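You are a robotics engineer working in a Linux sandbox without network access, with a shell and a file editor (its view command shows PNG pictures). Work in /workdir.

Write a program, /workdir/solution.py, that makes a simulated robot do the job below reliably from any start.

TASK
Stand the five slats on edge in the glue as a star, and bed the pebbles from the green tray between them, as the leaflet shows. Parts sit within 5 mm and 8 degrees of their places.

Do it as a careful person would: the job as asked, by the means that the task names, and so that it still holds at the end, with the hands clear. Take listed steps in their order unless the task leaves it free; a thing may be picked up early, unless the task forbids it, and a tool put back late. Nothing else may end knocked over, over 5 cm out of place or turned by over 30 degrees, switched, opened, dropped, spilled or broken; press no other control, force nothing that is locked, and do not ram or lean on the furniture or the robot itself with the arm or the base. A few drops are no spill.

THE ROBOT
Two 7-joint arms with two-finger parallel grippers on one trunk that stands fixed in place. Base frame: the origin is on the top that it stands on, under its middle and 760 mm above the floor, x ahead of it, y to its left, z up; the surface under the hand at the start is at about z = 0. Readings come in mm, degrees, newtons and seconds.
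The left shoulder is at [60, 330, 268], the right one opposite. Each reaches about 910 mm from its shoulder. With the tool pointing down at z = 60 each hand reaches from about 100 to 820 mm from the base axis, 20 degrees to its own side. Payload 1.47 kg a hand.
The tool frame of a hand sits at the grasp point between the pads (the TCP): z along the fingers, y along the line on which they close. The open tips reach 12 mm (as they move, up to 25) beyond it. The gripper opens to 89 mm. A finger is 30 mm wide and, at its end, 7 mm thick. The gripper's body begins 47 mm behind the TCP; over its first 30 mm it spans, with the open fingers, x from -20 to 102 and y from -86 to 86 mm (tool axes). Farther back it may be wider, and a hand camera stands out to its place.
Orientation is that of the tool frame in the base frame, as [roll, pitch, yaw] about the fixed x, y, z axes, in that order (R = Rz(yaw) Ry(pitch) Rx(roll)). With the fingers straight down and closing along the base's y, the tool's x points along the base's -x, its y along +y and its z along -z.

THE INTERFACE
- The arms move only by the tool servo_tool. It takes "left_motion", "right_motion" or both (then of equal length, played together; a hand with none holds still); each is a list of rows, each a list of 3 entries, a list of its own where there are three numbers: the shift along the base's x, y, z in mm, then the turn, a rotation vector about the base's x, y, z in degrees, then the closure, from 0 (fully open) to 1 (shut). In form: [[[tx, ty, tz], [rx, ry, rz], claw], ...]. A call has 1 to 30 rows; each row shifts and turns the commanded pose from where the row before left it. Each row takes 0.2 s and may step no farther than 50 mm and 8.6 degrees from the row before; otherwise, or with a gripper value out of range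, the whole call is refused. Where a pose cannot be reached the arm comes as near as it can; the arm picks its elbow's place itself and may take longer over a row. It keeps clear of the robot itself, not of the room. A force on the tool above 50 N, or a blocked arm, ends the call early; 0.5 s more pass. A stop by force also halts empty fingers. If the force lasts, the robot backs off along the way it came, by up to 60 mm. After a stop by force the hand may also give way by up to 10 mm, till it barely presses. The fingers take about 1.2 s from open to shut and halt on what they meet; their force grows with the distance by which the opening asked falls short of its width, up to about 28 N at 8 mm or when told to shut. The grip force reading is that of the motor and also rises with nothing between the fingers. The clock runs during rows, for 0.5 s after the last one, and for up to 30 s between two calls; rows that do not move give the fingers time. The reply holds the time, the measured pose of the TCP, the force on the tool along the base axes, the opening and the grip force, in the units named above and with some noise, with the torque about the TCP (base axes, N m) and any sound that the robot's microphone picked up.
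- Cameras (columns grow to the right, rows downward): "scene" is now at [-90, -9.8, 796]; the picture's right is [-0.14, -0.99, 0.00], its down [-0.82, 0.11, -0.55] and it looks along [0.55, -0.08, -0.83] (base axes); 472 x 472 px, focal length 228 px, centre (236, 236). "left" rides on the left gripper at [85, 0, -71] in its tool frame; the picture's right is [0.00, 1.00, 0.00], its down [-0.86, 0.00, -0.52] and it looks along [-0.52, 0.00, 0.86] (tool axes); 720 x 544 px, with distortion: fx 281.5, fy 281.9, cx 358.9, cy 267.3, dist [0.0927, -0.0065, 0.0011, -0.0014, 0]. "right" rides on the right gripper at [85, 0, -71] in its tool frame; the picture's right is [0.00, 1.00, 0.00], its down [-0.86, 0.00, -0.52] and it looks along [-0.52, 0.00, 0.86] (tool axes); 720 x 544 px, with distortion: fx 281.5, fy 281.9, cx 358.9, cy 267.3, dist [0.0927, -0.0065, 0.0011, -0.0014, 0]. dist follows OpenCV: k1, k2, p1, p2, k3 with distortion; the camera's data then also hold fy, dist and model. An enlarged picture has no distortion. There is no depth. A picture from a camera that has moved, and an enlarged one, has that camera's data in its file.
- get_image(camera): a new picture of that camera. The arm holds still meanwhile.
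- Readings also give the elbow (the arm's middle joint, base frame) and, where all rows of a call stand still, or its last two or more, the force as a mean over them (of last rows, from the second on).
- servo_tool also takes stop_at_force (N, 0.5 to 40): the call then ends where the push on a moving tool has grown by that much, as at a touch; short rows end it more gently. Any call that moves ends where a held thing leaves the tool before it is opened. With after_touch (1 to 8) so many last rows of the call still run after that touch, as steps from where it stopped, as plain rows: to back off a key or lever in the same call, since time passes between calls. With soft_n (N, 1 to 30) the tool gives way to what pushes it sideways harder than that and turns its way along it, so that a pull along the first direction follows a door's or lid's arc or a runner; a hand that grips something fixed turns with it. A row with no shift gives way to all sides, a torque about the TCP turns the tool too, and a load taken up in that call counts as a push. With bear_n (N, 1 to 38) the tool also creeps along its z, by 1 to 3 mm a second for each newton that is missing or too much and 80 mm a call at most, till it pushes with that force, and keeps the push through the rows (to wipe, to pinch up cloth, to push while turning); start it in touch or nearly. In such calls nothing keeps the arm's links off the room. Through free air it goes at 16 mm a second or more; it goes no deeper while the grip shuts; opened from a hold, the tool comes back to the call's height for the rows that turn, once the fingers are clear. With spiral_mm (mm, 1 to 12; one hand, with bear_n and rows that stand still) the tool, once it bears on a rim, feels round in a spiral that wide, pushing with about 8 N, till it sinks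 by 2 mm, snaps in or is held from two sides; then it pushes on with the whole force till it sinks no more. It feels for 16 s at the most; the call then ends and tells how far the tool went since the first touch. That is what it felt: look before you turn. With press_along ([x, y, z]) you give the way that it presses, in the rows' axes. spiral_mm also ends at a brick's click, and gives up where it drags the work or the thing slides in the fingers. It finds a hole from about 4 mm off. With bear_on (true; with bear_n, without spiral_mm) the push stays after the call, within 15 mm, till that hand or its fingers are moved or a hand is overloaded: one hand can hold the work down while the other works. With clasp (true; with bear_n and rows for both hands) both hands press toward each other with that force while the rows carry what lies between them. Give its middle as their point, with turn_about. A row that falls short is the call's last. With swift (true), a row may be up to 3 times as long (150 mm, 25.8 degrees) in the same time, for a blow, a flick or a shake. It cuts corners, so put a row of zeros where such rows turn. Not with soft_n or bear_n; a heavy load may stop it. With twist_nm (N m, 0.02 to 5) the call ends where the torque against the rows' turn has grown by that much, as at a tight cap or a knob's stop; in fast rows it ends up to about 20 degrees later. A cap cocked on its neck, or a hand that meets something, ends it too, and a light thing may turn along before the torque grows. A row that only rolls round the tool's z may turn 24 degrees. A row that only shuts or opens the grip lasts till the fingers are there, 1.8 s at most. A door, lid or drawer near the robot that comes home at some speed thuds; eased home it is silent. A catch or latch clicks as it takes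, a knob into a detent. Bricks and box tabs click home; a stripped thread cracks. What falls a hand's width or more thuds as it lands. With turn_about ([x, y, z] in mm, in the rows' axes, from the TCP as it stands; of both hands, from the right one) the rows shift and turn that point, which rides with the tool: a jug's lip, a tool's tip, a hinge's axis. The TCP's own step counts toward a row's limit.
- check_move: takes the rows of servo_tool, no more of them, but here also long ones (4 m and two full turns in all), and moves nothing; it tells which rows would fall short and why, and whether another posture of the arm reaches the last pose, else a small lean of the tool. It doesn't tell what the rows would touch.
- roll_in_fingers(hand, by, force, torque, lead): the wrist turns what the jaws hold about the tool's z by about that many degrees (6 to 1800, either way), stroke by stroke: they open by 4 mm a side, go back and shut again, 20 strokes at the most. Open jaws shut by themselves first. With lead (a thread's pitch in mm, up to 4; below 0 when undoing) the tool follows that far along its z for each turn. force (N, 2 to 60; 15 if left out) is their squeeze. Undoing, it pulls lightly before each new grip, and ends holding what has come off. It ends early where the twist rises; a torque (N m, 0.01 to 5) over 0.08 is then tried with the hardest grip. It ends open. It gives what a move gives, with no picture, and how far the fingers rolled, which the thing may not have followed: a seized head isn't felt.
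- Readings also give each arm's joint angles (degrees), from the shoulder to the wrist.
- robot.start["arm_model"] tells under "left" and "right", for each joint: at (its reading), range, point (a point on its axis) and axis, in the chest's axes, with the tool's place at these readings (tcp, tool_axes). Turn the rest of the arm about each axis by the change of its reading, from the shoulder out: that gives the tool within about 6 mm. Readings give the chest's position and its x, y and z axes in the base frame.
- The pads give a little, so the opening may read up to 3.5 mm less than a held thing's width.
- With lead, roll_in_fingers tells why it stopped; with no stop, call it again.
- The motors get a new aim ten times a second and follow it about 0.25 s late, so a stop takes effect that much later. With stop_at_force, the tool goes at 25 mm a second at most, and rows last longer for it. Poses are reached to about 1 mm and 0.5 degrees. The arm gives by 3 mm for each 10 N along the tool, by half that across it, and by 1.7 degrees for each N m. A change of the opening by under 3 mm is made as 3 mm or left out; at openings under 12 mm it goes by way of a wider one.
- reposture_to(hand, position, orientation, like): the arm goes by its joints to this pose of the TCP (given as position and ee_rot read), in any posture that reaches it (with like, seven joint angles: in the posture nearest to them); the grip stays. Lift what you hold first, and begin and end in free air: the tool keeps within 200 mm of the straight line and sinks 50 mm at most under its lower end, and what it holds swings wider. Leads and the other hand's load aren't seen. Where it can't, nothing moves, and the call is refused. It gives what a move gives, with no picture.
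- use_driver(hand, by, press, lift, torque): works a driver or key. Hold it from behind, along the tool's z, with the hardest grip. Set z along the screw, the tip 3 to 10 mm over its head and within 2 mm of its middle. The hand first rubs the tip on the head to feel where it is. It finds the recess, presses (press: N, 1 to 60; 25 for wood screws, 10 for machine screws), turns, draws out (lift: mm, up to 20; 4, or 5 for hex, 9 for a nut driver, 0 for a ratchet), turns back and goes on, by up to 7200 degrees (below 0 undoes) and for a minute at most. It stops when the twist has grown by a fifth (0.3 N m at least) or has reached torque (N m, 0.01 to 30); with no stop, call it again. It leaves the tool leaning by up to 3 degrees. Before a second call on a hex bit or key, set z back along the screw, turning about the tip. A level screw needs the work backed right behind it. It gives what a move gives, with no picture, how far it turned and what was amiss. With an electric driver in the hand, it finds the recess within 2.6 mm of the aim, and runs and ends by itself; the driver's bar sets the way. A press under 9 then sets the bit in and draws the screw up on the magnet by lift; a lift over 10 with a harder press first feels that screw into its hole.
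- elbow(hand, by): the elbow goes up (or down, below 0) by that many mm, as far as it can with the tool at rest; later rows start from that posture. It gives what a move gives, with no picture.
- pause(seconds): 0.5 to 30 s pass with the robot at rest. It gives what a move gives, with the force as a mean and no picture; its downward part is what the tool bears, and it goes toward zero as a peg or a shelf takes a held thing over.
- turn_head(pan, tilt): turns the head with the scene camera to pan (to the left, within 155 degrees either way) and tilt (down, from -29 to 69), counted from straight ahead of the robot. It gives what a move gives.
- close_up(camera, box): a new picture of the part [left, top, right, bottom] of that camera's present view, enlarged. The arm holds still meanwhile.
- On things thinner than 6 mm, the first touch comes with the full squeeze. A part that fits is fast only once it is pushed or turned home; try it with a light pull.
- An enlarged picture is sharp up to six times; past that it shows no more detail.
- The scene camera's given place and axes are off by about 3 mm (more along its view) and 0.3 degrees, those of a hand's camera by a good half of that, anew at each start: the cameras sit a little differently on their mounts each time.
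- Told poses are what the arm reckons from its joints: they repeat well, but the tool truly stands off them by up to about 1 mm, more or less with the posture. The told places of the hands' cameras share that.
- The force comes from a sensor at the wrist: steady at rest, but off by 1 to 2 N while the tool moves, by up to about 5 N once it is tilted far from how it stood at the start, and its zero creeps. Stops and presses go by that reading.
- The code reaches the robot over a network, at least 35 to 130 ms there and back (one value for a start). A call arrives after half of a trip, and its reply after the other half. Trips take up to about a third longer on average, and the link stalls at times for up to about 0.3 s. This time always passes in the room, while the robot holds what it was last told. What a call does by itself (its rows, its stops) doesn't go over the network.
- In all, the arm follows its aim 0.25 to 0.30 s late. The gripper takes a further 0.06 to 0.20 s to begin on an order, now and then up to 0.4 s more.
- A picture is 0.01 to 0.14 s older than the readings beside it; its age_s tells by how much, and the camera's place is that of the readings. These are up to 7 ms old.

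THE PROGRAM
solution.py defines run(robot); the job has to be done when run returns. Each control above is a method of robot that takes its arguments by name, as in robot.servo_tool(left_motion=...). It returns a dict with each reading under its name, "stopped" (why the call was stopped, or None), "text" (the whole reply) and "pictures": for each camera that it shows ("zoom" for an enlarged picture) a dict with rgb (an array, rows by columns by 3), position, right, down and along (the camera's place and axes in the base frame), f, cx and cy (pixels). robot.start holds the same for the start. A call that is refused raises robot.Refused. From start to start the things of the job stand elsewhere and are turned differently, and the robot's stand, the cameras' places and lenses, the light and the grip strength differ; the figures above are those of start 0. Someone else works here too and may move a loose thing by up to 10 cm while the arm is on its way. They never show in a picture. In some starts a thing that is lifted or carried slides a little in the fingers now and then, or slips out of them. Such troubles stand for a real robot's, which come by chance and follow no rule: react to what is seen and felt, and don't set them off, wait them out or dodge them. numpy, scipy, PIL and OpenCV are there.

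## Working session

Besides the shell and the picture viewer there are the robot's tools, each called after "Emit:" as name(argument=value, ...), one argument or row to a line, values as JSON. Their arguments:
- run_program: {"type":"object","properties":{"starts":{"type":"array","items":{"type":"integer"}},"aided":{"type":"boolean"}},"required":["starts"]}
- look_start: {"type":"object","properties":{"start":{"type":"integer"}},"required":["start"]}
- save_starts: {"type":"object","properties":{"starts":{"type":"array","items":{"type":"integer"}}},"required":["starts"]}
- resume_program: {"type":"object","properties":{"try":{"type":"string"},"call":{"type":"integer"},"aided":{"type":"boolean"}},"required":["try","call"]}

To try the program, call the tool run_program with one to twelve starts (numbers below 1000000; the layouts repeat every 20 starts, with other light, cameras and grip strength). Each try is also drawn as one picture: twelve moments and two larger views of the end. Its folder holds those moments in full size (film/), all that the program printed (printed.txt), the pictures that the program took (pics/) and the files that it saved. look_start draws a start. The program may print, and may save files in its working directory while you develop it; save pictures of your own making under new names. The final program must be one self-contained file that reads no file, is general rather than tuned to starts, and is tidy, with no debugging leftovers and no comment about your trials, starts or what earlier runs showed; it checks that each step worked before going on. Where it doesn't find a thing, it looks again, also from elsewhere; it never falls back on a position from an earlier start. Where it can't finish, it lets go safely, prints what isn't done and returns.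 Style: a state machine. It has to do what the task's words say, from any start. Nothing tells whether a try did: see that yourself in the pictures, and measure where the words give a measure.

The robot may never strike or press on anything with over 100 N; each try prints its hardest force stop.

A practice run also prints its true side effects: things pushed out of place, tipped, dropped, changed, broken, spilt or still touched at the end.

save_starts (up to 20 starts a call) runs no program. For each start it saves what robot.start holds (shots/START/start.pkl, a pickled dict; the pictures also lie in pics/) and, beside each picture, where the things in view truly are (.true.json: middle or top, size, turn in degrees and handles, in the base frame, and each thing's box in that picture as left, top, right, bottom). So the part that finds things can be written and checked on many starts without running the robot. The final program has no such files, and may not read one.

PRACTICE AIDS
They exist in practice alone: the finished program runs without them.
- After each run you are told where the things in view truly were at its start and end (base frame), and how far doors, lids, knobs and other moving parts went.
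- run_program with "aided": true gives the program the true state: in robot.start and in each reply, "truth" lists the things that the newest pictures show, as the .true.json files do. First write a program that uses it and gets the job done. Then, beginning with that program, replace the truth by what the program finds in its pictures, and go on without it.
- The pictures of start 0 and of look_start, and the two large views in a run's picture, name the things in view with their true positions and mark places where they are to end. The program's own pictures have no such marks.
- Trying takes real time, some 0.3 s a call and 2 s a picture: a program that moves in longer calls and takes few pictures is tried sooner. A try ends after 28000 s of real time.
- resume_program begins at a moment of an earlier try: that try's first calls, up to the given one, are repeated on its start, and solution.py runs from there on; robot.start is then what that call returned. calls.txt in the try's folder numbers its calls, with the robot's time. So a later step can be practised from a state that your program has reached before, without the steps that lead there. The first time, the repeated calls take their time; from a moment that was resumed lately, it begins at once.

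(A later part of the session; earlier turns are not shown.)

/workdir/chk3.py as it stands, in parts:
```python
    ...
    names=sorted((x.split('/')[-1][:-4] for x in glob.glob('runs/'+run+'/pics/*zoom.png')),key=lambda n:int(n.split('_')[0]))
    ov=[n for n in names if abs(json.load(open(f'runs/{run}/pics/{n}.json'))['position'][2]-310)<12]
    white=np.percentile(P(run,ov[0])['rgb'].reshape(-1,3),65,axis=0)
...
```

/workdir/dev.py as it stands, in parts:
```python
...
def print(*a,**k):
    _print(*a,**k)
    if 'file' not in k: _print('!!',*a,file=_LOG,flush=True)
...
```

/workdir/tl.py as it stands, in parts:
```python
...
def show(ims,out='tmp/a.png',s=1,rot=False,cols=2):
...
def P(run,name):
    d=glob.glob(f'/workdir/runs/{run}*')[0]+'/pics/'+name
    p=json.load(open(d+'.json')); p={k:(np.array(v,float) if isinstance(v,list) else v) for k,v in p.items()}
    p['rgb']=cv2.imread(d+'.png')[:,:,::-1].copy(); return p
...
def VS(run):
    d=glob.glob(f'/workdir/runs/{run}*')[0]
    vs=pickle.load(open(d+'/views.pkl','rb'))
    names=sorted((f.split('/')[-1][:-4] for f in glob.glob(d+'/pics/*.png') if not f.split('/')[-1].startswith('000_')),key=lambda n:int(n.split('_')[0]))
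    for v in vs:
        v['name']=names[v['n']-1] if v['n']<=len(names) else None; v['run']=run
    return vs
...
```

Emit:
run_program(
  starts=[202,203,205,206,207,208,209,211,212,215,218,220],
)

```text
start 202: the program ran to its end; ended at 1400 s after 676 calls; force stops 0; side effects: none; picture: runs/042_start202/film.png
truly, at the start (base frame, mm): painted slat middle [308.0, 251.0, 19.0], turned -58.0 degrees; painted slat middle [329.0, 217.0, 19.0], turned -58.0 degrees; painted slat middle [350.0, 183.0, 19.0], turned -58.0 degrees; painted slat middle [371.0, 149.0, 19.0], turned -58.0 degrees; painted slat middle [392.0, 115.0, 19.0], turned -58.0 degrees; oval pebble middle [504.0, -254.0, 13.0], turned -5.0 degrees; oval pebble middle [450.0, -403.0, 13.0], turned 4.0 degrees; oval pebble middle [509.0, -402.0, 12.0], turned -11.0 degrees; oval pebble middle [395.0, -302.0, 12.0], turned -10.0 degrees; oval pebble middle [509.0, -350.0, 12.0], turned -10.0 degrees; oval pebble middle [396.0, -201.0, 12.0], turned 4.0 degrees; oval pebble middle [507.0, -202.0, 12.0], turned -23.0 degrees; oval pebble middle [393.0, -253.0, 12.0], turned -20.0 degrees; oval pebble middle [396.0, -403.0, 12.0], turned -15.0 degrees; oval pebble middle [449.0, -303.0, 12.0], turned 12.0 degrees; oval pebble middle [448.0, -253.0, 12.0], turned 16.0 degrees
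truly, at the end (base frame, mm): painted slat middle [413.0, -79.0, 19.0], turned -126.0 degrees; painted slat middle [305.0, -6.0, 19.0], turned -126.0 degrees; painted slat middle [409.0, -3.0, 19.0], turned -50.0 degrees; painted slat middle [360.0, -43.0, 19.0], turned 3.0 degrees; painted slat middle [307.0, -84.0, 19.0], turned -50.0 degrees; oval pebble middle [314.0, -47.0, 17.0], turned 2.0 degrees; oval pebble middle [403.0, -42.0, 17.0], turned 1.0 degrees; oval pebble middle [285.0, -64.0, 17.0], turned -108.0 degrees; oval pebble middle [284.0, -26.0, 17.0], turned -69.0 degrees; oval pebble middle [437.0, -57.0, 17.0], turned -68.0 degrees; oval pebble middle [433.0, -20.0, 17.0], turned -108.0 degrees; oval pebble middle [338.0, 1.0, 16.0], turned -74.0 degrees; oval pebble middle [383.0, -83.0, 16.0], turned -73.0 degrees; oval pebble middle [341.0, -85.0, 16.0], turned -103.0 degrees; oval pebble middle [312.0, 17.0, 16.0], turned -33.0 degrees; oval pebble middle [315.0, -106.0, 16.0], turned -143.0 degrees
truly, parts that move: blower dial turns from 0 (shut) to 100 (open) degrees: 0 at the start, 0 to 0 on the way, 0 at the end
PICK: a finger met something beside the grey part
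The star is complete.

start 203: the program ran to its end; ended at 1364 s after 634 calls; force stops 0; side effects: none; picture: runs/042_start203/film.png
truly, at the start (base frame, mm): painted slat middle [336.0, 251.0, 19.0], turned -64.0 degrees; painted slat middle [353.0, 215.0, 19.0], turned -64.0 degrees; painted slat middle [370.0, 179.0, 19.0], turned -64.0 degrees; painted slat middle [388.0, 143.0, 19.0], turned -64.0 degrees; painted slat middle [405.0, 107.0, 19.0], turned -64.0 degrees; oval pebble middle [504.0, -254.0, 13.0], turned -5.0 degrees; oval pebble middle [450.0, -403.0, 13.0], turned 4.0 degrees; oval pebble middle [509.0, -402.0, 12.0], turned -11.0 degrees; oval pebble middle [395.0, -302.0, 12.0], turned -10.0 degrees; oval pebble middle [509.0, -350.0, 12.0], turned -10.0 degrees; oval pebble middle [396.0, -201.0, 12.0], turned 4.0 degrees; oval pebble middle [507.0, -202.0, 12.0], turned -23.0 degrees; oval pebble middle [393.0, -253.0, 12.0], turned -20.0 degrees; oval pebble middle [396.0, -403.0, 12.0], turned -15.0 degrees; oval pebble middle [449.0, -303.0, 12.0], turned 12.0 degrees; oval pebble middle [448.0, -253.0, 12.0], turned 16.0 degrees
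truly, at the end (base frame, mm): painted slat middle [307.0, -84.0, 19.0], turned -50.0 degrees; painted slat middle [412.0, -82.0, 19.0], turned -126.0 degrees; painted slat middle [305.0, -7.0, 19.0], turned -126.0 degrees; painted slat middle [410.0, -4.0, 19.0], turned -50.0 degrees; painted slat middle [358.0, -44.0, 19.0], turned 1.0 degrees; oval pebble middle [402.0, -45.0, 17.0], turned 0.0 degrees; oval pebble middle [316.0, -48.0, 17.0], turned 1.0 degrees; oval pebble middle [284.0, -65.0, 17.0], turned -108.0 degrees; oval pebble middle [282.0, -27.0, 17.0], turned -71.0 degrees; oval pebble middle [435.0, -22.0, 17.0], turned -109.0 degrees; oval pebble middle [340.0, -91.0, 16.0], turned -106.0 degrees; oval pebble middle [382.0, -87.0, 16.0], turned -74.0 degrees; oval pebble middle [314.0, -108.0, 16.0], turned -144.0 degrees; oval pebble middle [403.0, 16.0, 16.0], turned -143.0 degrees; oval pebble middle [405.0, -106.0, 16.0], turned -34.0 degrees; speckled round pebble middle [313.0, -443.0, 10.0], turned -109.0 degrees
The star is complete.

start 205: the program ran to its end; ended at 1236 s after 622 calls; force stops 0; side effects: none; picture: runs/042_start205/film.png
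truly, at the start (base frame, mm): painted slat middle [389.0, 255.0, 19.0], turned -92.0 degrees; painted slat middle [388.0, 215.0, 19.0], turned -92.0 degrees; painted slat middle [387.0, 175.0, 19.0], turned -92.0 degrees; painted slat middle [385.0, 135.0, 19.0], turned -92.0 degrees; painted slat middle [384.0, 95.0, 19.0], turned -92.0 degrees; oval pebble middle [504.0, -254.0, 13.0], turned -5.0 degrees; oval pebble middle [450.0, -403.0, 13.0], turned 4.0 degrees; oval pebble middle [509.0, -402.0, 12.0], turned -11.0 degrees; oval pebble middle [395.0, -302.0, 12.0], turned -10.0 degrees; oval pebble middle [509.0, -350.0, 12.0], turned -10.0 degrees; oval pebble middle [396.0, -201.0, 12.0], turned 4.0 degrees; oval pebble middle [507.0, -202.0, 12.0], turned -23.0 degrees; oval pebble middle [393.0, -253.0, 12.0], turned -20.0 degrees; oval pebble middle [396.0, -403.0, 12.0], turned -15.0 degrees; oval pebble middle [464.0, -316.0, 12.0], turned -119.0 degrees; oval pebble middle [448.0, -253.0, 12.0], turned 16.0 degrees
truly, at the end (base frame, mm): painted slat middle [307.0, -86.0, 19.0], turned -51.0 degrees; painted slat middle [412.0, -82.0, 19.0], turned -127.0 degrees; painted slat middle [306.0, -8.0, 19.0], turned -127.0 degrees; painted slat middle [410.0, -5.0, 19.0], turned -50.0 degrees; painted slat middle [357.0, -44.0, 19.0], turned 2.0 degrees; oval pebble middle [316.0, -49.0, 17.0], turned 0.0 degrees; oval pebble middle [402.0, -44.0, 17.0], turned 1.0 degrees; oval pebble middle [282.0, -66.0, 17.0], turned -108.0 degrees; oval pebble middle [283.0, -27.0, 17.0], turned -68.0 degrees; oval pebble middle [437.0, -61.0, 17.0], turned -69.0 degrees; oval pebble middle [433.0, -24.0, 17.0], turned -108.0 degrees; oval pebble middle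 [338.0, -2.0, 16.0], turned -75.0 degrees; oval pebble middle [381.0, -87.0, 16.0], turned -74.0 degrees; oval pebble middle [340.0, -90.0, 16.0], turned -106.0 degrees; oval pebble middle [313.0, 14.0, 16.0], turned -34.0 degrees; oval pebble middle [314.0, -109.0, 16.0], turned -143.0 degrees
The star is complete.

start 206: the program ran to its end; ended at 1274 s after 610 calls; force stops 0; side effects: none; picture: runs/042_start206/film.png
truly, at the start (base frame, mm): painted slat middle [319.0, 367.0, 19.0], turned -82.0 degrees; painted slat middle [325.0, 327.0, 19.0], turned -82.0 degrees; painted slat middle [331.0, 287.0, 19.0], turned -82.0 degrees; painted slat middle [337.0, 248.0, 19.0], turned -82.0 degrees; painted slat middle [342.0, 208.0, 19.0], turned -82.0 degrees; oval pebble middle [504.0, -154.0, 13.0], turned -5.0 degrees; oval pebble middle [450.0, -303.0, 13.0], turned 4.0 degrees; oval pebble middle [509.0, -302.0, 12.0], turned -11.0 degrees; oval pebble middle [395.0, -202.0, 12.0], turned -10.0 degrees; oval pebble middle [495.0, -253.0, 12.0], turned 163.0 degrees; oval pebble middle [396.0, -101.0, 12.0], turned 4.0 degrees; oval pebble middle [507.0, -102.0, 12.0], turned -23.0 degrees; oval pebble middle [393.0, -153.0, 12.0], turned -20.0 degrees; oval pebble middle [396.0, -303.0, 12.0], turned -15.0 degrees; oval pebble middle [449.0, -203.0, 12.0], turned 12.0 degrees; oval pebble middle [448.0, -153.0, 12.0], turned 16.0 degrees
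truly, at the end (base frame, mm): painted slat middle [307.0, 15.0, 19.0], turned -51.0 degrees; painted slat middle [412.0, 18.0, 19.0], turned -126.0 degrees; painted slat middle [305.0, 92.0, 19.0], turned -126.0 degrees; painted slat middle [410.0, 95.0, 19.0], turned -50.0 degrees; painted slat middle [358.0, 54.0, 19.0], turned 2.0 degrees; oval pebble middle [283.0, 72.0, 17.0], turned -69.0 degrees; oval pebble middle [434.0, 77.0, 17.0], turned -108.0 degrees; oval pebble middle [380.0, 99.0, 16.0], turned -103.0 degrees; oval pebble middle [381.0, 13.0, 16.0], turned -74.0 degrees; oval pebble middle [402.0, 117.0, 16.0], turned -142.0 degrees; oval pebble middle [407.0, -6.0, 16.0], turned -34.0 degrees; speckled round pebble middle [319.0, -491.0, 9.0], turned 159.0 degrees; gravel cup middle [430.0, -530.0, 43.0], turned -90.0 degrees; small angular pebble middle [321.0, -475.0, 7.0], turned -178.0 degrees; small round pebble middle [316.0, -467.0, 6.0], turned -152.0 degrees; veined angular pebble middle [292.0, -481.0, 10.0], turned 53.0 degrees
The star is complete.

start 207: the program ran to its end; ended at 1467 s after 673 calls; force stops 0; side effects: none; picture: runs/042_start207/film.png
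truly, at the start (base frame, mm): painted slat middle [345.0, 219.0, 19.0], turned -74.0 degrees; painted slat middle [356.0, 181.0, 19.0], turned -74.0 degrees; painted slat middle [367.0, 142.0, 19.0], turned -74.0 degrees; painted slat middle [379.0, 104.0, 19.0], turned -74.0 degrees; painted slat middle [390.0, 65.0, 19.0], turned -74.0 degrees; oval pebble middle [504.0, -304.0, 13.0], turned -5.0 degrees; oval pebble middle [450.0, -453.0, 13.0], turned 4.0 degrees; oval pebble middle [509.0, -452.0, 12.0], turned -11.0 degrees; oval pebble middle [395.0, -352.0, 12.0], turned -10.0 degrees; oval pebble middle [509.0, -400.0, 12.0], turned -10.0 degrees; oval pebble middle [396.0, -251.0, 12.0], turned 4.0 degrees; oval pebble middle [507.0, -252.0, 12.0], turned -23.0 degrees; oval pebble middle [393.0, -303.0, 12.0], turned -20.0 degrees; oval pebble middle [396.0, -453.0, 12.0], turned -15.0 degrees; oval pebble middle [449.0, -353.0, 12.0], turned 12.0 degrees; oval pebble middle [448.0, -303.0, 12.0], turned 16.0 degrees
truly, at the end (base frame, mm): painted slat middle [307.0, -136.0, 19.0], turned -50.0 degrees; painted slat middle [411.0, -132.0, 19.0], turned -126.0 degrees; painted slat middle [305.0, -58.0, 19.0], turned 54.0 degrees; painted slat middle [409.0, -56.0, 19.0], turned -50.0 degrees; painted slat middle [356.0, -95.0, 19.0], turned 1.0 degrees; oval pebble middle [315.0, -98.0, 17.0], turned 1.0 degrees; oval pebble middle [402.0, -95.0, 17.0], turned 1.0 degrees; oval pebble middle [283.0, -117.0, 17.0], turned -107.0 degrees; oval pebble middle [283.0, -77.0, 17.0], turned -69.0 degrees; oval pebble middle [436.0, -112.0, 17.0], turned -70.0 degrees; oval pebble middle [433.0, -74.0, 17.0], turned -109.0 degrees; oval pebble middle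 [340.0, -140.0, 16.0], turned -102.0 degrees; oval pebble middle [380.0, -138.0, 16.0], turned -74.0 degrees; oval pebble middle [380.0, -51.0, 16.0], turned -103.0 degrees; oval pebble middle [336.0, -53.0, 16.0], turned -73.0 degrees; oval pebble middle [313.0, -160.0, 16.0], turned -144.0 degrees
CARRY: the left arm did not get there: stopped in row 9 (left hand): the held thing left the tool; the commanded pose is now the measured one
The star is complete.

start 208: the program ran to its end; ended at 1388 s after 665 calls; force stops 0; side effects: none; picture: runs/042_start208/film.png
truly, at the start (base frame, mm): painted slat middle [337.0, 202.0, 19.0], turned -108.0 degrees; painted slat middle [325.0, 164.0, 19.0], turned -108.0 degrees; painted slat middle [312.0, 126.0, 19.0], turned -108.0 degrees; painted slat middle [300.0, 88.0, 19.0], turned -108.0 degrees; painted slat middle [288.0, 50.0, 19.0], turned -108.0 degrees; oval pebble middle [504.0, -304.0, 13.0], turned -5.0 degrees; oval pebble middle [450.0, -453.0, 13.0], turned 4.0 degrees; oval pebble middle [509.0, -452.0, 12.0], turned -11.0 degrees; oval pebble middle [395.0, -352.0, 12.0], turned -10.0 degrees; oval pebble middle [509.0, -399.0, 12.0], turned -10.0 degrees; oval pebble middle [396.0, -251.0, 12.0], turned 4.0 degrees; oval pebble middle [508.0, -252.0, 12.0], turned -23.0 degrees; oval pebble middle [393.0, -303.0, 12.0], turned -20.0 degrees; oval pebble middle [396.0, -453.0, 12.0], turned -15.0 degrees; oval pebble middle [450.0, -367.0, 12.0], turned -160.0 degrees; oval pebble middle [448.0, -303.0, 12.0], turned 16.0 degrees
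truly, at the end (base frame, mm): painted slat middle [309.0, -134.0, 19.0], turned 130.0 degrees; painted slat middle [412.0, -132.0, 19.0], turned -126.0 degrees; painted slat middle [410.0, -56.0, 19.0], turned 129.0 degrees; painted slat middle [359.0, -94.0, 19.0], turned -178.0 degrees; painted slat middle [306.0, -58.0, 19.0], turned 54.0 degrees; oval pebble middle [315.0, -97.0, 17.0], turned 1.0 degrees; oval pebble middle [403.0, -93.0, 17.0], turned 1.0 degrees; oval pebble middle [437.0, -112.0, 17.0], turned -68.0 degrees; oval pebble middle [282.0, -76.0, 17.0], turned -68.0 degrees; oval pebble middle [283.0, -116.0, 17.0], turned -104.0 degrees; oval pebble middle [434.0, -72.0, 17.0], turned -108.0 degrees; oval pebble middle [338.0, -52.0, 16.0], turned -72.0 degrees; oval pebble middle [339.0, -137.0, 16.0], turned -102.0 degrees; oval pebble middle [380.0, -139.0, 16.0], turned -75.0 degrees; oval pebble middle [312.0, -35.0, 16.0], turned -34.0 degrees; oval pebble middle [313.0, -157.0, 16.0], turned -144.0 degrees
truly, parts that move: blower fan turns from 0 (shut) to 360 (open) degrees: -0 at the start, -0 to -0 on the way, -0 at the end
PLAN: the fingers have no room at the slat part
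PLAN: the fingers have no room at the slat part
The star is complete.

start 209: the program ran to its end; ended at 1527 s after 678 calls; force stops 0; side effects: none; picture: runs/042_start209/film.png
truly, at the start (base frame, mm): painted slat middle [334.0, 210.0, 19.0], turned -83.0 degrees; painted slat middle [339.0, 171.0, 19.0], turned -83.0 degrees; painted slat middle [344.0, 131.0, 19.0], turned -83.0 degrees; painted slat middle [349.0, 91.0, 19.0], turned -83.0 degrees; painted slat middle [354.0, 51.0, 19.0], turned -83.0 degrees; oval pebble middle [502.0, -294.0, 13.0], turned -5.0 degrees; oval pebble middle [449.0, -444.0, 13.0], turned 5.0 degrees; oval pebble middle [508.0, -443.0, 12.0], turned -10.0 degrees; oval pebble middle [394.0, -343.0, 12.0], turned -10.0 degrees; oval pebble middle [508.0, -390.0, 12.0], turned -10.0 degrees; oval pebble middle [394.0, -242.0, 12.0], turned 5.0 degrees; oval pebble middle [506.0, -242.0, 12.0], turned -23.0 degrees; oval pebble middle [391.0, -294.0, 12.0], turned -20.0 degrees; oval pebble middle [396.0, -444.0, 12.0], turned -14.0 degrees; oval pebble middle [447.0, -343.0, 12.0], turned 12.0 degrees; oval pebble middle [447.0, -294.0, 12.0], turned 17.0 degrees
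truly, at the end (base frame, mm): painted slat middle [308.0, -134.0, 19.0], turned -51.0 degrees; painted slat middle [412.0, -133.0, 19.0], turned -127.0 degrees; painted slat middle [306.0, -57.0, 19.0], turned -127.0 degrees; painted slat middle [411.0, -55.0, 19.0], turned -51.0 degrees; painted slat middle [359.0, -94.0, 19.0], turned 2.0 degrees; oval pebble middle [315.0, -98.0, 17.0], turned 0.0 degrees; oval pebble middle [285.0, -76.0, 17.0], turned -69.0 degrees; oval pebble middle [435.0, -74.0, 17.0], turned -109.0 degrees; oval pebble middle [338.0, -50.0, 16.0], turned -74.0 degrees; oval pebble middle [383.0, -137.0, 16.0], turned -75.0 degrees; oval pebble middle [382.0, -50.0, 16.0], turned -104.0 degrees; oval pebble middle [339.0, -137.0, 16.0], turned -103.0 degrees; oval pebble middle [406.0, -158.0, 16.0], turned -34.0 degrees; oval pebble middle [404.0, -33.0, 16.0], turned -143.0 degrees; oval pebble middle [316.0, -156.0, 16.0], turned -143.0 degrees; speckled chipped pebble middle [305.0, -459.0, 10.0], turned -149.0 degrees
FIND: no tan part is to be found
FIND: no tan part is to be found
Not done: the tan part at [-75.0, -20.0] on the board.

start 211: the program ran to its end; ended at 1341 s after 652 calls; force stops 0; side effects: none; picture: runs/042_start211/film.png
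truly, at the start (base frame, mm): painted slat middle [399.0, 299.0, 19.0], turned -95.0 degrees; painted slat middle [396.0, 259.0, 19.0], turned -95.0 degrees; painted slat middle [392.0, 219.0, 19.0], turned -95.0 degrees; painted slat middle [388.0, 179.0, 19.0], turned -95.0 degrees; painted slat middle [385.0, 139.0, 19.0], turned -95.0 degrees; oval pebble middle [504.0, -204.0, 13.0], turned -5.0 degrees; oval pebble middle [450.0, -353.0, 13.0], turned 4.0 degrees; oval pebble middle [509.0, -352.0, 12.0], turned -11.0 degrees; oval pebble middle [395.0, -252.0, 12.0], turned -10.0 degrees; oval pebble middle [509.0, -300.0, 12.0], turned -10.0 degrees; oval pebble middle [396.0, -151.0, 12.0], turned 4.0 degrees; oval pebble middle [507.0, -152.0, 12.0], turned -23.0 degrees; oval pebble middle [393.0, -203.0, 12.0], turned -20.0 degrees; oval pebble middle [396.0, -353.0, 12.0], turned -15.0 degrees; oval pebble middle [449.0, -253.0, 12.0], turned 12.0 degrees; oval pebble middle [448.0, -203.0, 12.0], turned 16.0 degrees
truly, at the end (base frame, mm): painted slat middle [309.0, -34.0, 19.0], turned 129.0 degrees; painted slat middle [412.0, -32.0, 19.0], turned -126.0 degrees; painted slat middle [306.0, 42.0, 19.0], turned -126.0 degrees; painted slat middle [360.0, 6.0, 19.0], turned -178.0 degrees; painted slat middle [410.0, 44.0, 19.0], turned 129.0 degrees; oval pebble middle [434.0, 28.0, 17.0], turned -108.0 degrees; oval pebble middle [339.0, 48.0, 16.0], turned -74.0 degrees; oval pebble middle [340.0, -37.0, 16.0], turned -103.0 degrees; oval pebble middle [314.0, -58.0, 16.0], turned -144.0 degrees; oval pebble middle [404.0, 68.0, 16.0], turned -143.0 degrees; round pebble middle [316.0, -444.0, 9.0], turned 4.0 degrees; large angular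 pebble middle [303.0, -465.0, 9.0], turned 79.0 degrees; chipped pebble middle [296.0, -440.0, 10.0], turned 69.0 degrees; veined angular pebble middle [324.0, -460.0, 7.0], turned -44.0 degrees; large speckled angular pebble middle [312.0, -420.0, 9.0], turned 99.0 degrees; small round pebble middle [326.0, -431.0, 6.0], turned 116.0 degrees
The star is complete.

start 212: the program ran to its end; ended at 1240 s after 618 calls; force stops 0; side effects: none; picture: runs/042_start212/film.png
truly, at the start (base frame, mm): painted slat middle [378.0, 272.0, 19.0], turned -104.0 degrees; painted slat middle [369.0, 233.0, 19.0], turned -104.0 degrees; painted slat middle [359.0, 194.0, 19.0], turned -104.0 degrees; painted slat middle [350.0, 155.0, 19.0], turned -104.0 degrees; painted slat middle [341.0, 116.0, 19.0], turned -104.0 degrees; oval pebble middle [504.0, -254.0, 13.0], turned -5.0 degrees; oval pebble middle [450.0, -403.0, 13.0], turned 4.0 degrees; oval pebble middle [509.0, -402.0, 12.0], turned -11.0 degrees; oval pebble middle [395.0, -302.0, 12.0], turned -10.0 degrees; oval pebble middle [509.0, -350.0, 12.0], turned -10.0 degrees; oval pebble middle [396.0, -201.0, 12.0], turned 4.0 degrees; oval pebble middle [507.0, -202.0, 12.0], turned -23.0 degrees; oval pebble middle [393.0, -253.0, 12.0], turned -20.0 degrees; oval pebble middle [396.0, -403.0, 12.0], turned -15.0 degrees; oval pebble middle [449.0, -303.0, 12.0], turned 12.0 degrees; oval pebble middle [448.0, -253.0, 12.0], turned 16.0 degrees
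truly, at the end (base frame, mm): painted slat middle [306.0, -84.0, 19.0], turned 130.0 degrees; painted slat middle [412.0, -83.0, 19.0], turned -127.0 degrees; painted slat middle [306.0, -8.0, 19.0], turned -127.0 degrees; painted slat middle [410.0, -5.0, 19.0], turned 130.0 degrees; painted slat middle [357.0, -45.0, 19.0], turned -179.0 degrees; oval pebble middle [315.0, -49.0, 17.0], turned 1.0 degrees; oval pebble middle [403.0, -44.0, 17.0], turned 1.0 degrees; oval pebble middle [284.0, -67.0, 17.0], turned -108.0 degrees; oval pebble middle [284.0, -27.0, 17.0], turned -69.0 degrees; oval pebble middle [435.0, -23.0, 17.0], turned -109.0 degrees; oval pebble middle [342.0, -89.0, 16.0], turned -104.0 degrees; oval pebble middle [381.0, -88.0, 16.0], turned -71.0 degrees; oval pebble middle [337.0, -2.0, 16.0], turned -71.0 degrees; oval pebble middle [379.0, -2.0, 16.0], turned -102.0 degrees; oval pebble middle [314.0, -108.0, 16.0], turned -144.0 degrees; oval pebble middle [403.0, 16.0, 16.0], turned -144.0 degrees
The star is complete.

start 215: the program ran to its end; ended at 1279 s after 644 calls; force stops 0; side effects: none; picture: runs/042_start215/film.png
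truly, at the start (base frame, mm): painted slat middle [372.0, 208.0, 19.0], turned -84.0 degrees; painted slat middle [376.0, 168.0, 19.0], turned -84.0 degrees; painted slat middle [379.0, 128.0, 19.0], turned -84.0 degrees; painted slat middle [383.0, 88.0, 19.0], turned -84.0 degrees; painted slat middle [387.0, 48.0, 19.0], turned -84.0 degrees; oval pebble middle [504.0, -304.0, 13.0], turned -5.0 degrees; oval pebble middle [450.0, -453.0, 13.0], turned 4.0 degrees; oval pebble middle [509.0, -452.0, 12.0], turned -11.0 degrees; oval pebble middle [395.0, -352.0, 12.0], turned -10.0 degrees; oval pebble middle [509.0, -400.0, 12.0], turned -10.0 degrees; oval pebble middle [396.0, -251.0, 12.0], turned 4.0 degrees; oval pebble middle [507.0, -252.0, 12.0], turned -23.0 degrees; oval pebble middle [393.0, -303.0, 12.0], turned -20.0 degrees; oval pebble middle [396.0, -453.0, 12.0], turned -15.0 degrees; oval pebble middle [449.0, -353.0, 12.0], turned 12.0 degrees; oval pebble middle [448.0, -303.0, 12.0], turned 16.0 degrees
truly, at the end (base frame, mm): painted slat middle [308.0, -135.0, 19.0], turned -51.0 degrees; painted slat middle [413.0, -132.0, 19.0], turned -127.0 degrees; painted slat middle [306.0, -59.0, 19.0], turned -127.0 degrees; painted slat middle [410.0, -56.0, 19.0], turned -51.0 degrees; painted slat middle [359.0, -96.0, 19.0], turned 2.0 degrees; oval pebble middle [316.0, -99.0, 17.0], turned 1.0 degrees; oval pebble middle [284.0, -116.0, 17.0], turned -108.0 degrees; oval pebble middle [285.0, -76.0, 17.0], turned -69.0 degrees; oval pebble middle [436.0, -73.0, 17.0], turned -108.0 degrees; oval pebble middle [340.0, -140.0, 16.0], turned -103.0 degrees; oval pebble middle [382.0, -138.0, 16.0], turned -74.0 degrees; oval pebble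 middle [315.0, -158.0, 16.0], turned -143.0 degrees; oval pebble middle [403.0, -32.0, 16.0], turned -143.0 degrees; oval pebble middle [406.0, -156.0, 16.0], turned -34.0 degrees; speckled chipped pebble middle [305.0, -459.0, 10.0], turned -149.0 degrees; speckled round pebble middle [324.0, -451.0, 8.0], turned 71.0 degrees
The star is complete.

start 218: the program ran to its end; ended at 1287 s after 625 calls; force stops 0; side effects: none; picture: runs/042_start218/film.png
truly, at the start (base frame, mm): painted slat middle [401.0, 263.0, 19.0], turned -100.0 degrees; painted slat middle [394.0, 223.0, 19.0], turned -100.0 degrees; painted slat middle [386.0, 184.0, 19.0], turned -100.0 degrees; painted slat middle [379.0, 145.0, 19.0], turned -100.0 degrees; painted slat middle [372.0, 105.0, 19.0], turned -100.0 degrees; oval pebble middle [504.0, -254.0, 13.0], turned -5.0 degrees; oval pebble middle [450.0, -403.0, 13.0], turned 4.0 degrees; oval pebble middle [509.0, -402.0, 12.0], turned -11.0 degrees; oval pebble middle [395.0, -302.0, 12.0], turned -10.0 degrees; oval pebble middle [509.0, -350.0, 12.0], turned -10.0 degrees; oval pebble middle [396.0, -201.0, 12.0], turned 4.0 degrees; oval pebble middle [507.0, -202.0, 12.0], turned -23.0 degrees; oval pebble middle [393.0, -253.0, 12.0], turned -20.0 degrees; oval pebble middle [396.0, -403.0, 12.0], turned -15.0 degrees; oval pebble middle [449.0, -303.0, 12.0], turned 12.0 degrees; oval pebble middle [448.0, -253.0, 12.0], turned 16.0 degrees
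truly, at the end (base frame, mm): painted slat middle [307.0, -85.0, 19.0], turned 129.0 degrees; painted slat middle [411.0, -83.0, 19.0], turned -126.0 degrees; painted slat middle [305.0, -8.0, 19.0], turned -127.0 degrees; painted slat middle [410.0, -6.0, 19.0], turned 129.0 degrees; painted slat middle [358.0, -45.0, 19.0], turned -179.0 degrees; oval pebble middle [402.0, -45.0, 17.0], turned 0.0 degrees; oval pebble middle [316.0, -49.0, 17.0], turned 1.0 degrees; oval pebble middle [284.0, -66.0, 17.0], turned -109.0 degrees; oval pebble middle [284.0, -26.0, 17.0], turned -69.0 degrees; oval pebble middle [436.0, -63.0, 17.0], turned -68.0 degrees; oval pebble middle [435.0, -23.0, 17.0], turned -109.0 degrees; oval pebble middle [340.0, -91.0, 16.0], turned -104.0 degrees; oval pebble middle [381.0, -88.0, 16.0], turned -75.0 degrees; oval pebble middle [335.0, -2.0, 16.0], turned -74.0 degrees; oval pebble middle [379.0, -2.0, 16.0], turned -103.0 degrees; oval pebble middle [311.0, 15.0, 16.0], turned -34.0 degrees
truly, parts that move: blower dial turns from 0 (shut) to 100 (open) degrees: 0 at the start, 0 to 0 on the way, 0 at the end
The star is complete.

start 220: the program ran to its end; ended at 1222 s after 615 calls; force stops 0; side effects: none; picture: runs/042_start220/film.png
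truly, at the start (base frame, mm): painted slat middle [364.0, 277.0, 19.0], turned -97.0 degrees; painted slat middle [360.0, 237.0, 19.0], turned -97.0 degrees; painted slat middle [355.0, 197.0, 19.0], turned -97.0 degrees; painted slat middle [339.0, 176.0, 19.0], turned 82.0 degrees; painted slat middle [346.0, 118.0, 19.0], turned -97.0 degrees; oval pebble middle [504.0, -254.0, 13.0], turned -5.0 degrees; oval pebble middle [450.0, -403.0, 13.0], turned 4.0 degrees; oval pebble middle [509.0, -402.0, 12.0], turned -11.0 degrees; oval pebble middle [395.0, -302.0, 12.0], turned -10.0 degrees; oval pebble middle [509.0, -350.0, 12.0], turned -10.0 degrees; oval pebble middle [396.0, -201.0, 12.0], turned 4.0 degrees; oval pebble middle [507.0, -202.0, 12.0], turned -23.0 degrees; oval pebble middle [393.0, -253.0, 12.0], turned -20.0 degrees; oval pebble middle [396.0, -403.0, 12.0], turned -15.0 degrees; oval pebble middle [449.0, -303.0, 12.0], turned 12.0 degrees; oval pebble middle [448.0, -253.0, 12.0], turned 16.0 degrees
truly, at the end (base frame, mm): painted slat middle [307.0, -83.0, 19.0], turned 129.0 degrees; painted slat middle [411.0, -81.0, 19.0], turned -127.0 degrees; painted slat middle [306.0, -7.0, 19.0], turned -126.0 degrees; painted slat middle [411.0, -4.0, 19.0], turned -51.0 degrees; painted slat middle [359.0, -44.0, 19.0], turned -179.0 degrees; oval pebble middle [316.0, -47.0, 17.0], turned 1.0 degrees; oval pebble middle [284.0, -65.0, 17.0], turned -109.0 degrees; oval pebble middle [284.0, -26.0, 17.0], turned -70.0 degrees; oval pebble middle [434.0, -22.0, 17.0], turned -109.0 degrees; oval pebble middle [338.0, 0.0, 16.0], turned -74.0 degrees; oval pebble middle [382.0, -86.0, 16.0], turned -74.0 degrees; oval pebble middle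 [338.0, -87.0, 16.0], turned -103.0 degrees; oval pebble middle [381.0, 0.0, 16.0], turned -103.0 degrees; oval pebble middle [315.0, -108.0, 16.0], turned -145.0 degrees; oval pebble middle [404.0, 18.0, 16.0], turned -142.0 degrees; oval pebble middle [407.0, -103.0, 16.0], turned -34.0 degrees
The star is complete.
```

```bash
cd /workdir; python - <<'E'
from tl import *
run='042_start209'
names=sorted((x.split('/')[-1][:-4] for x in glob.glob('runs/'+run+'/pics/*.png')),key=lambda n:int(n.split('_')[0]))
out=[]
for n in names:
    j=json.load(open(f'runs/{run}/pics/{n}.json'))
    k=int(n.split('_')[0])
    if 280<k<440: out.append(f"{n[:5]}{np.round(j['position']).astype(int).tolist()}".replace(' ',''))
print(' '.join(out))
E
```

```text
287_z[362,-98,309] 291_z[436,-76,205] 293_z[452,-344,326] 295_z[396,-345,205] 297_z[402,-271,147] 305_r[351,-45,145] 314_z[360,-98,310] 316_z[286,-79,205] 318_z[450,-344,326] 322_z[511,-392,205] 324_z[430,-362,146] 332_r[419,-30,146] 341_z[361,-96,309] 344_z[438,-113,205] 346_z[451,-345,327] 348_z[451,-217,317] 350_z[241,-218,317] 354_z[450,-8,318] 356_z[241,-8,318] 358_z[451,-428,317] 361_z[240,-427,318] 365_z[450,202,317] 368_z[241,202,317] 370_z[360,-98,310] 373_z[452,-345,326] 376_z[450,-217,317] 379_z[241,-218,318] 383_z[451,-8,318] 385_z[241,-8,317] 388_z[451,-429,317] 391_z[241,-426,317] 394_z[450,202,317] 397_z[240,202,317] 399_z[361,-98,310] 402_z[450,-345,326] 405_z[394,-297,205] 407_z[326,-279,146] 416_r[359,-75,145] 425_z[361,-97,310] 428_z[384,-139,205] 431_z[452,-345,326] 434_z[509,-246,205] 437_z[537,-175,146]
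```

```bash
cd /workdir && python - <<'E'
from tl import *
run='042_start209'
show([P(run,n+'_zoom')['rgb'] for n in ('318','346','373','348')],rot=True,s=0.9)
E
```

```text
(no output)
```

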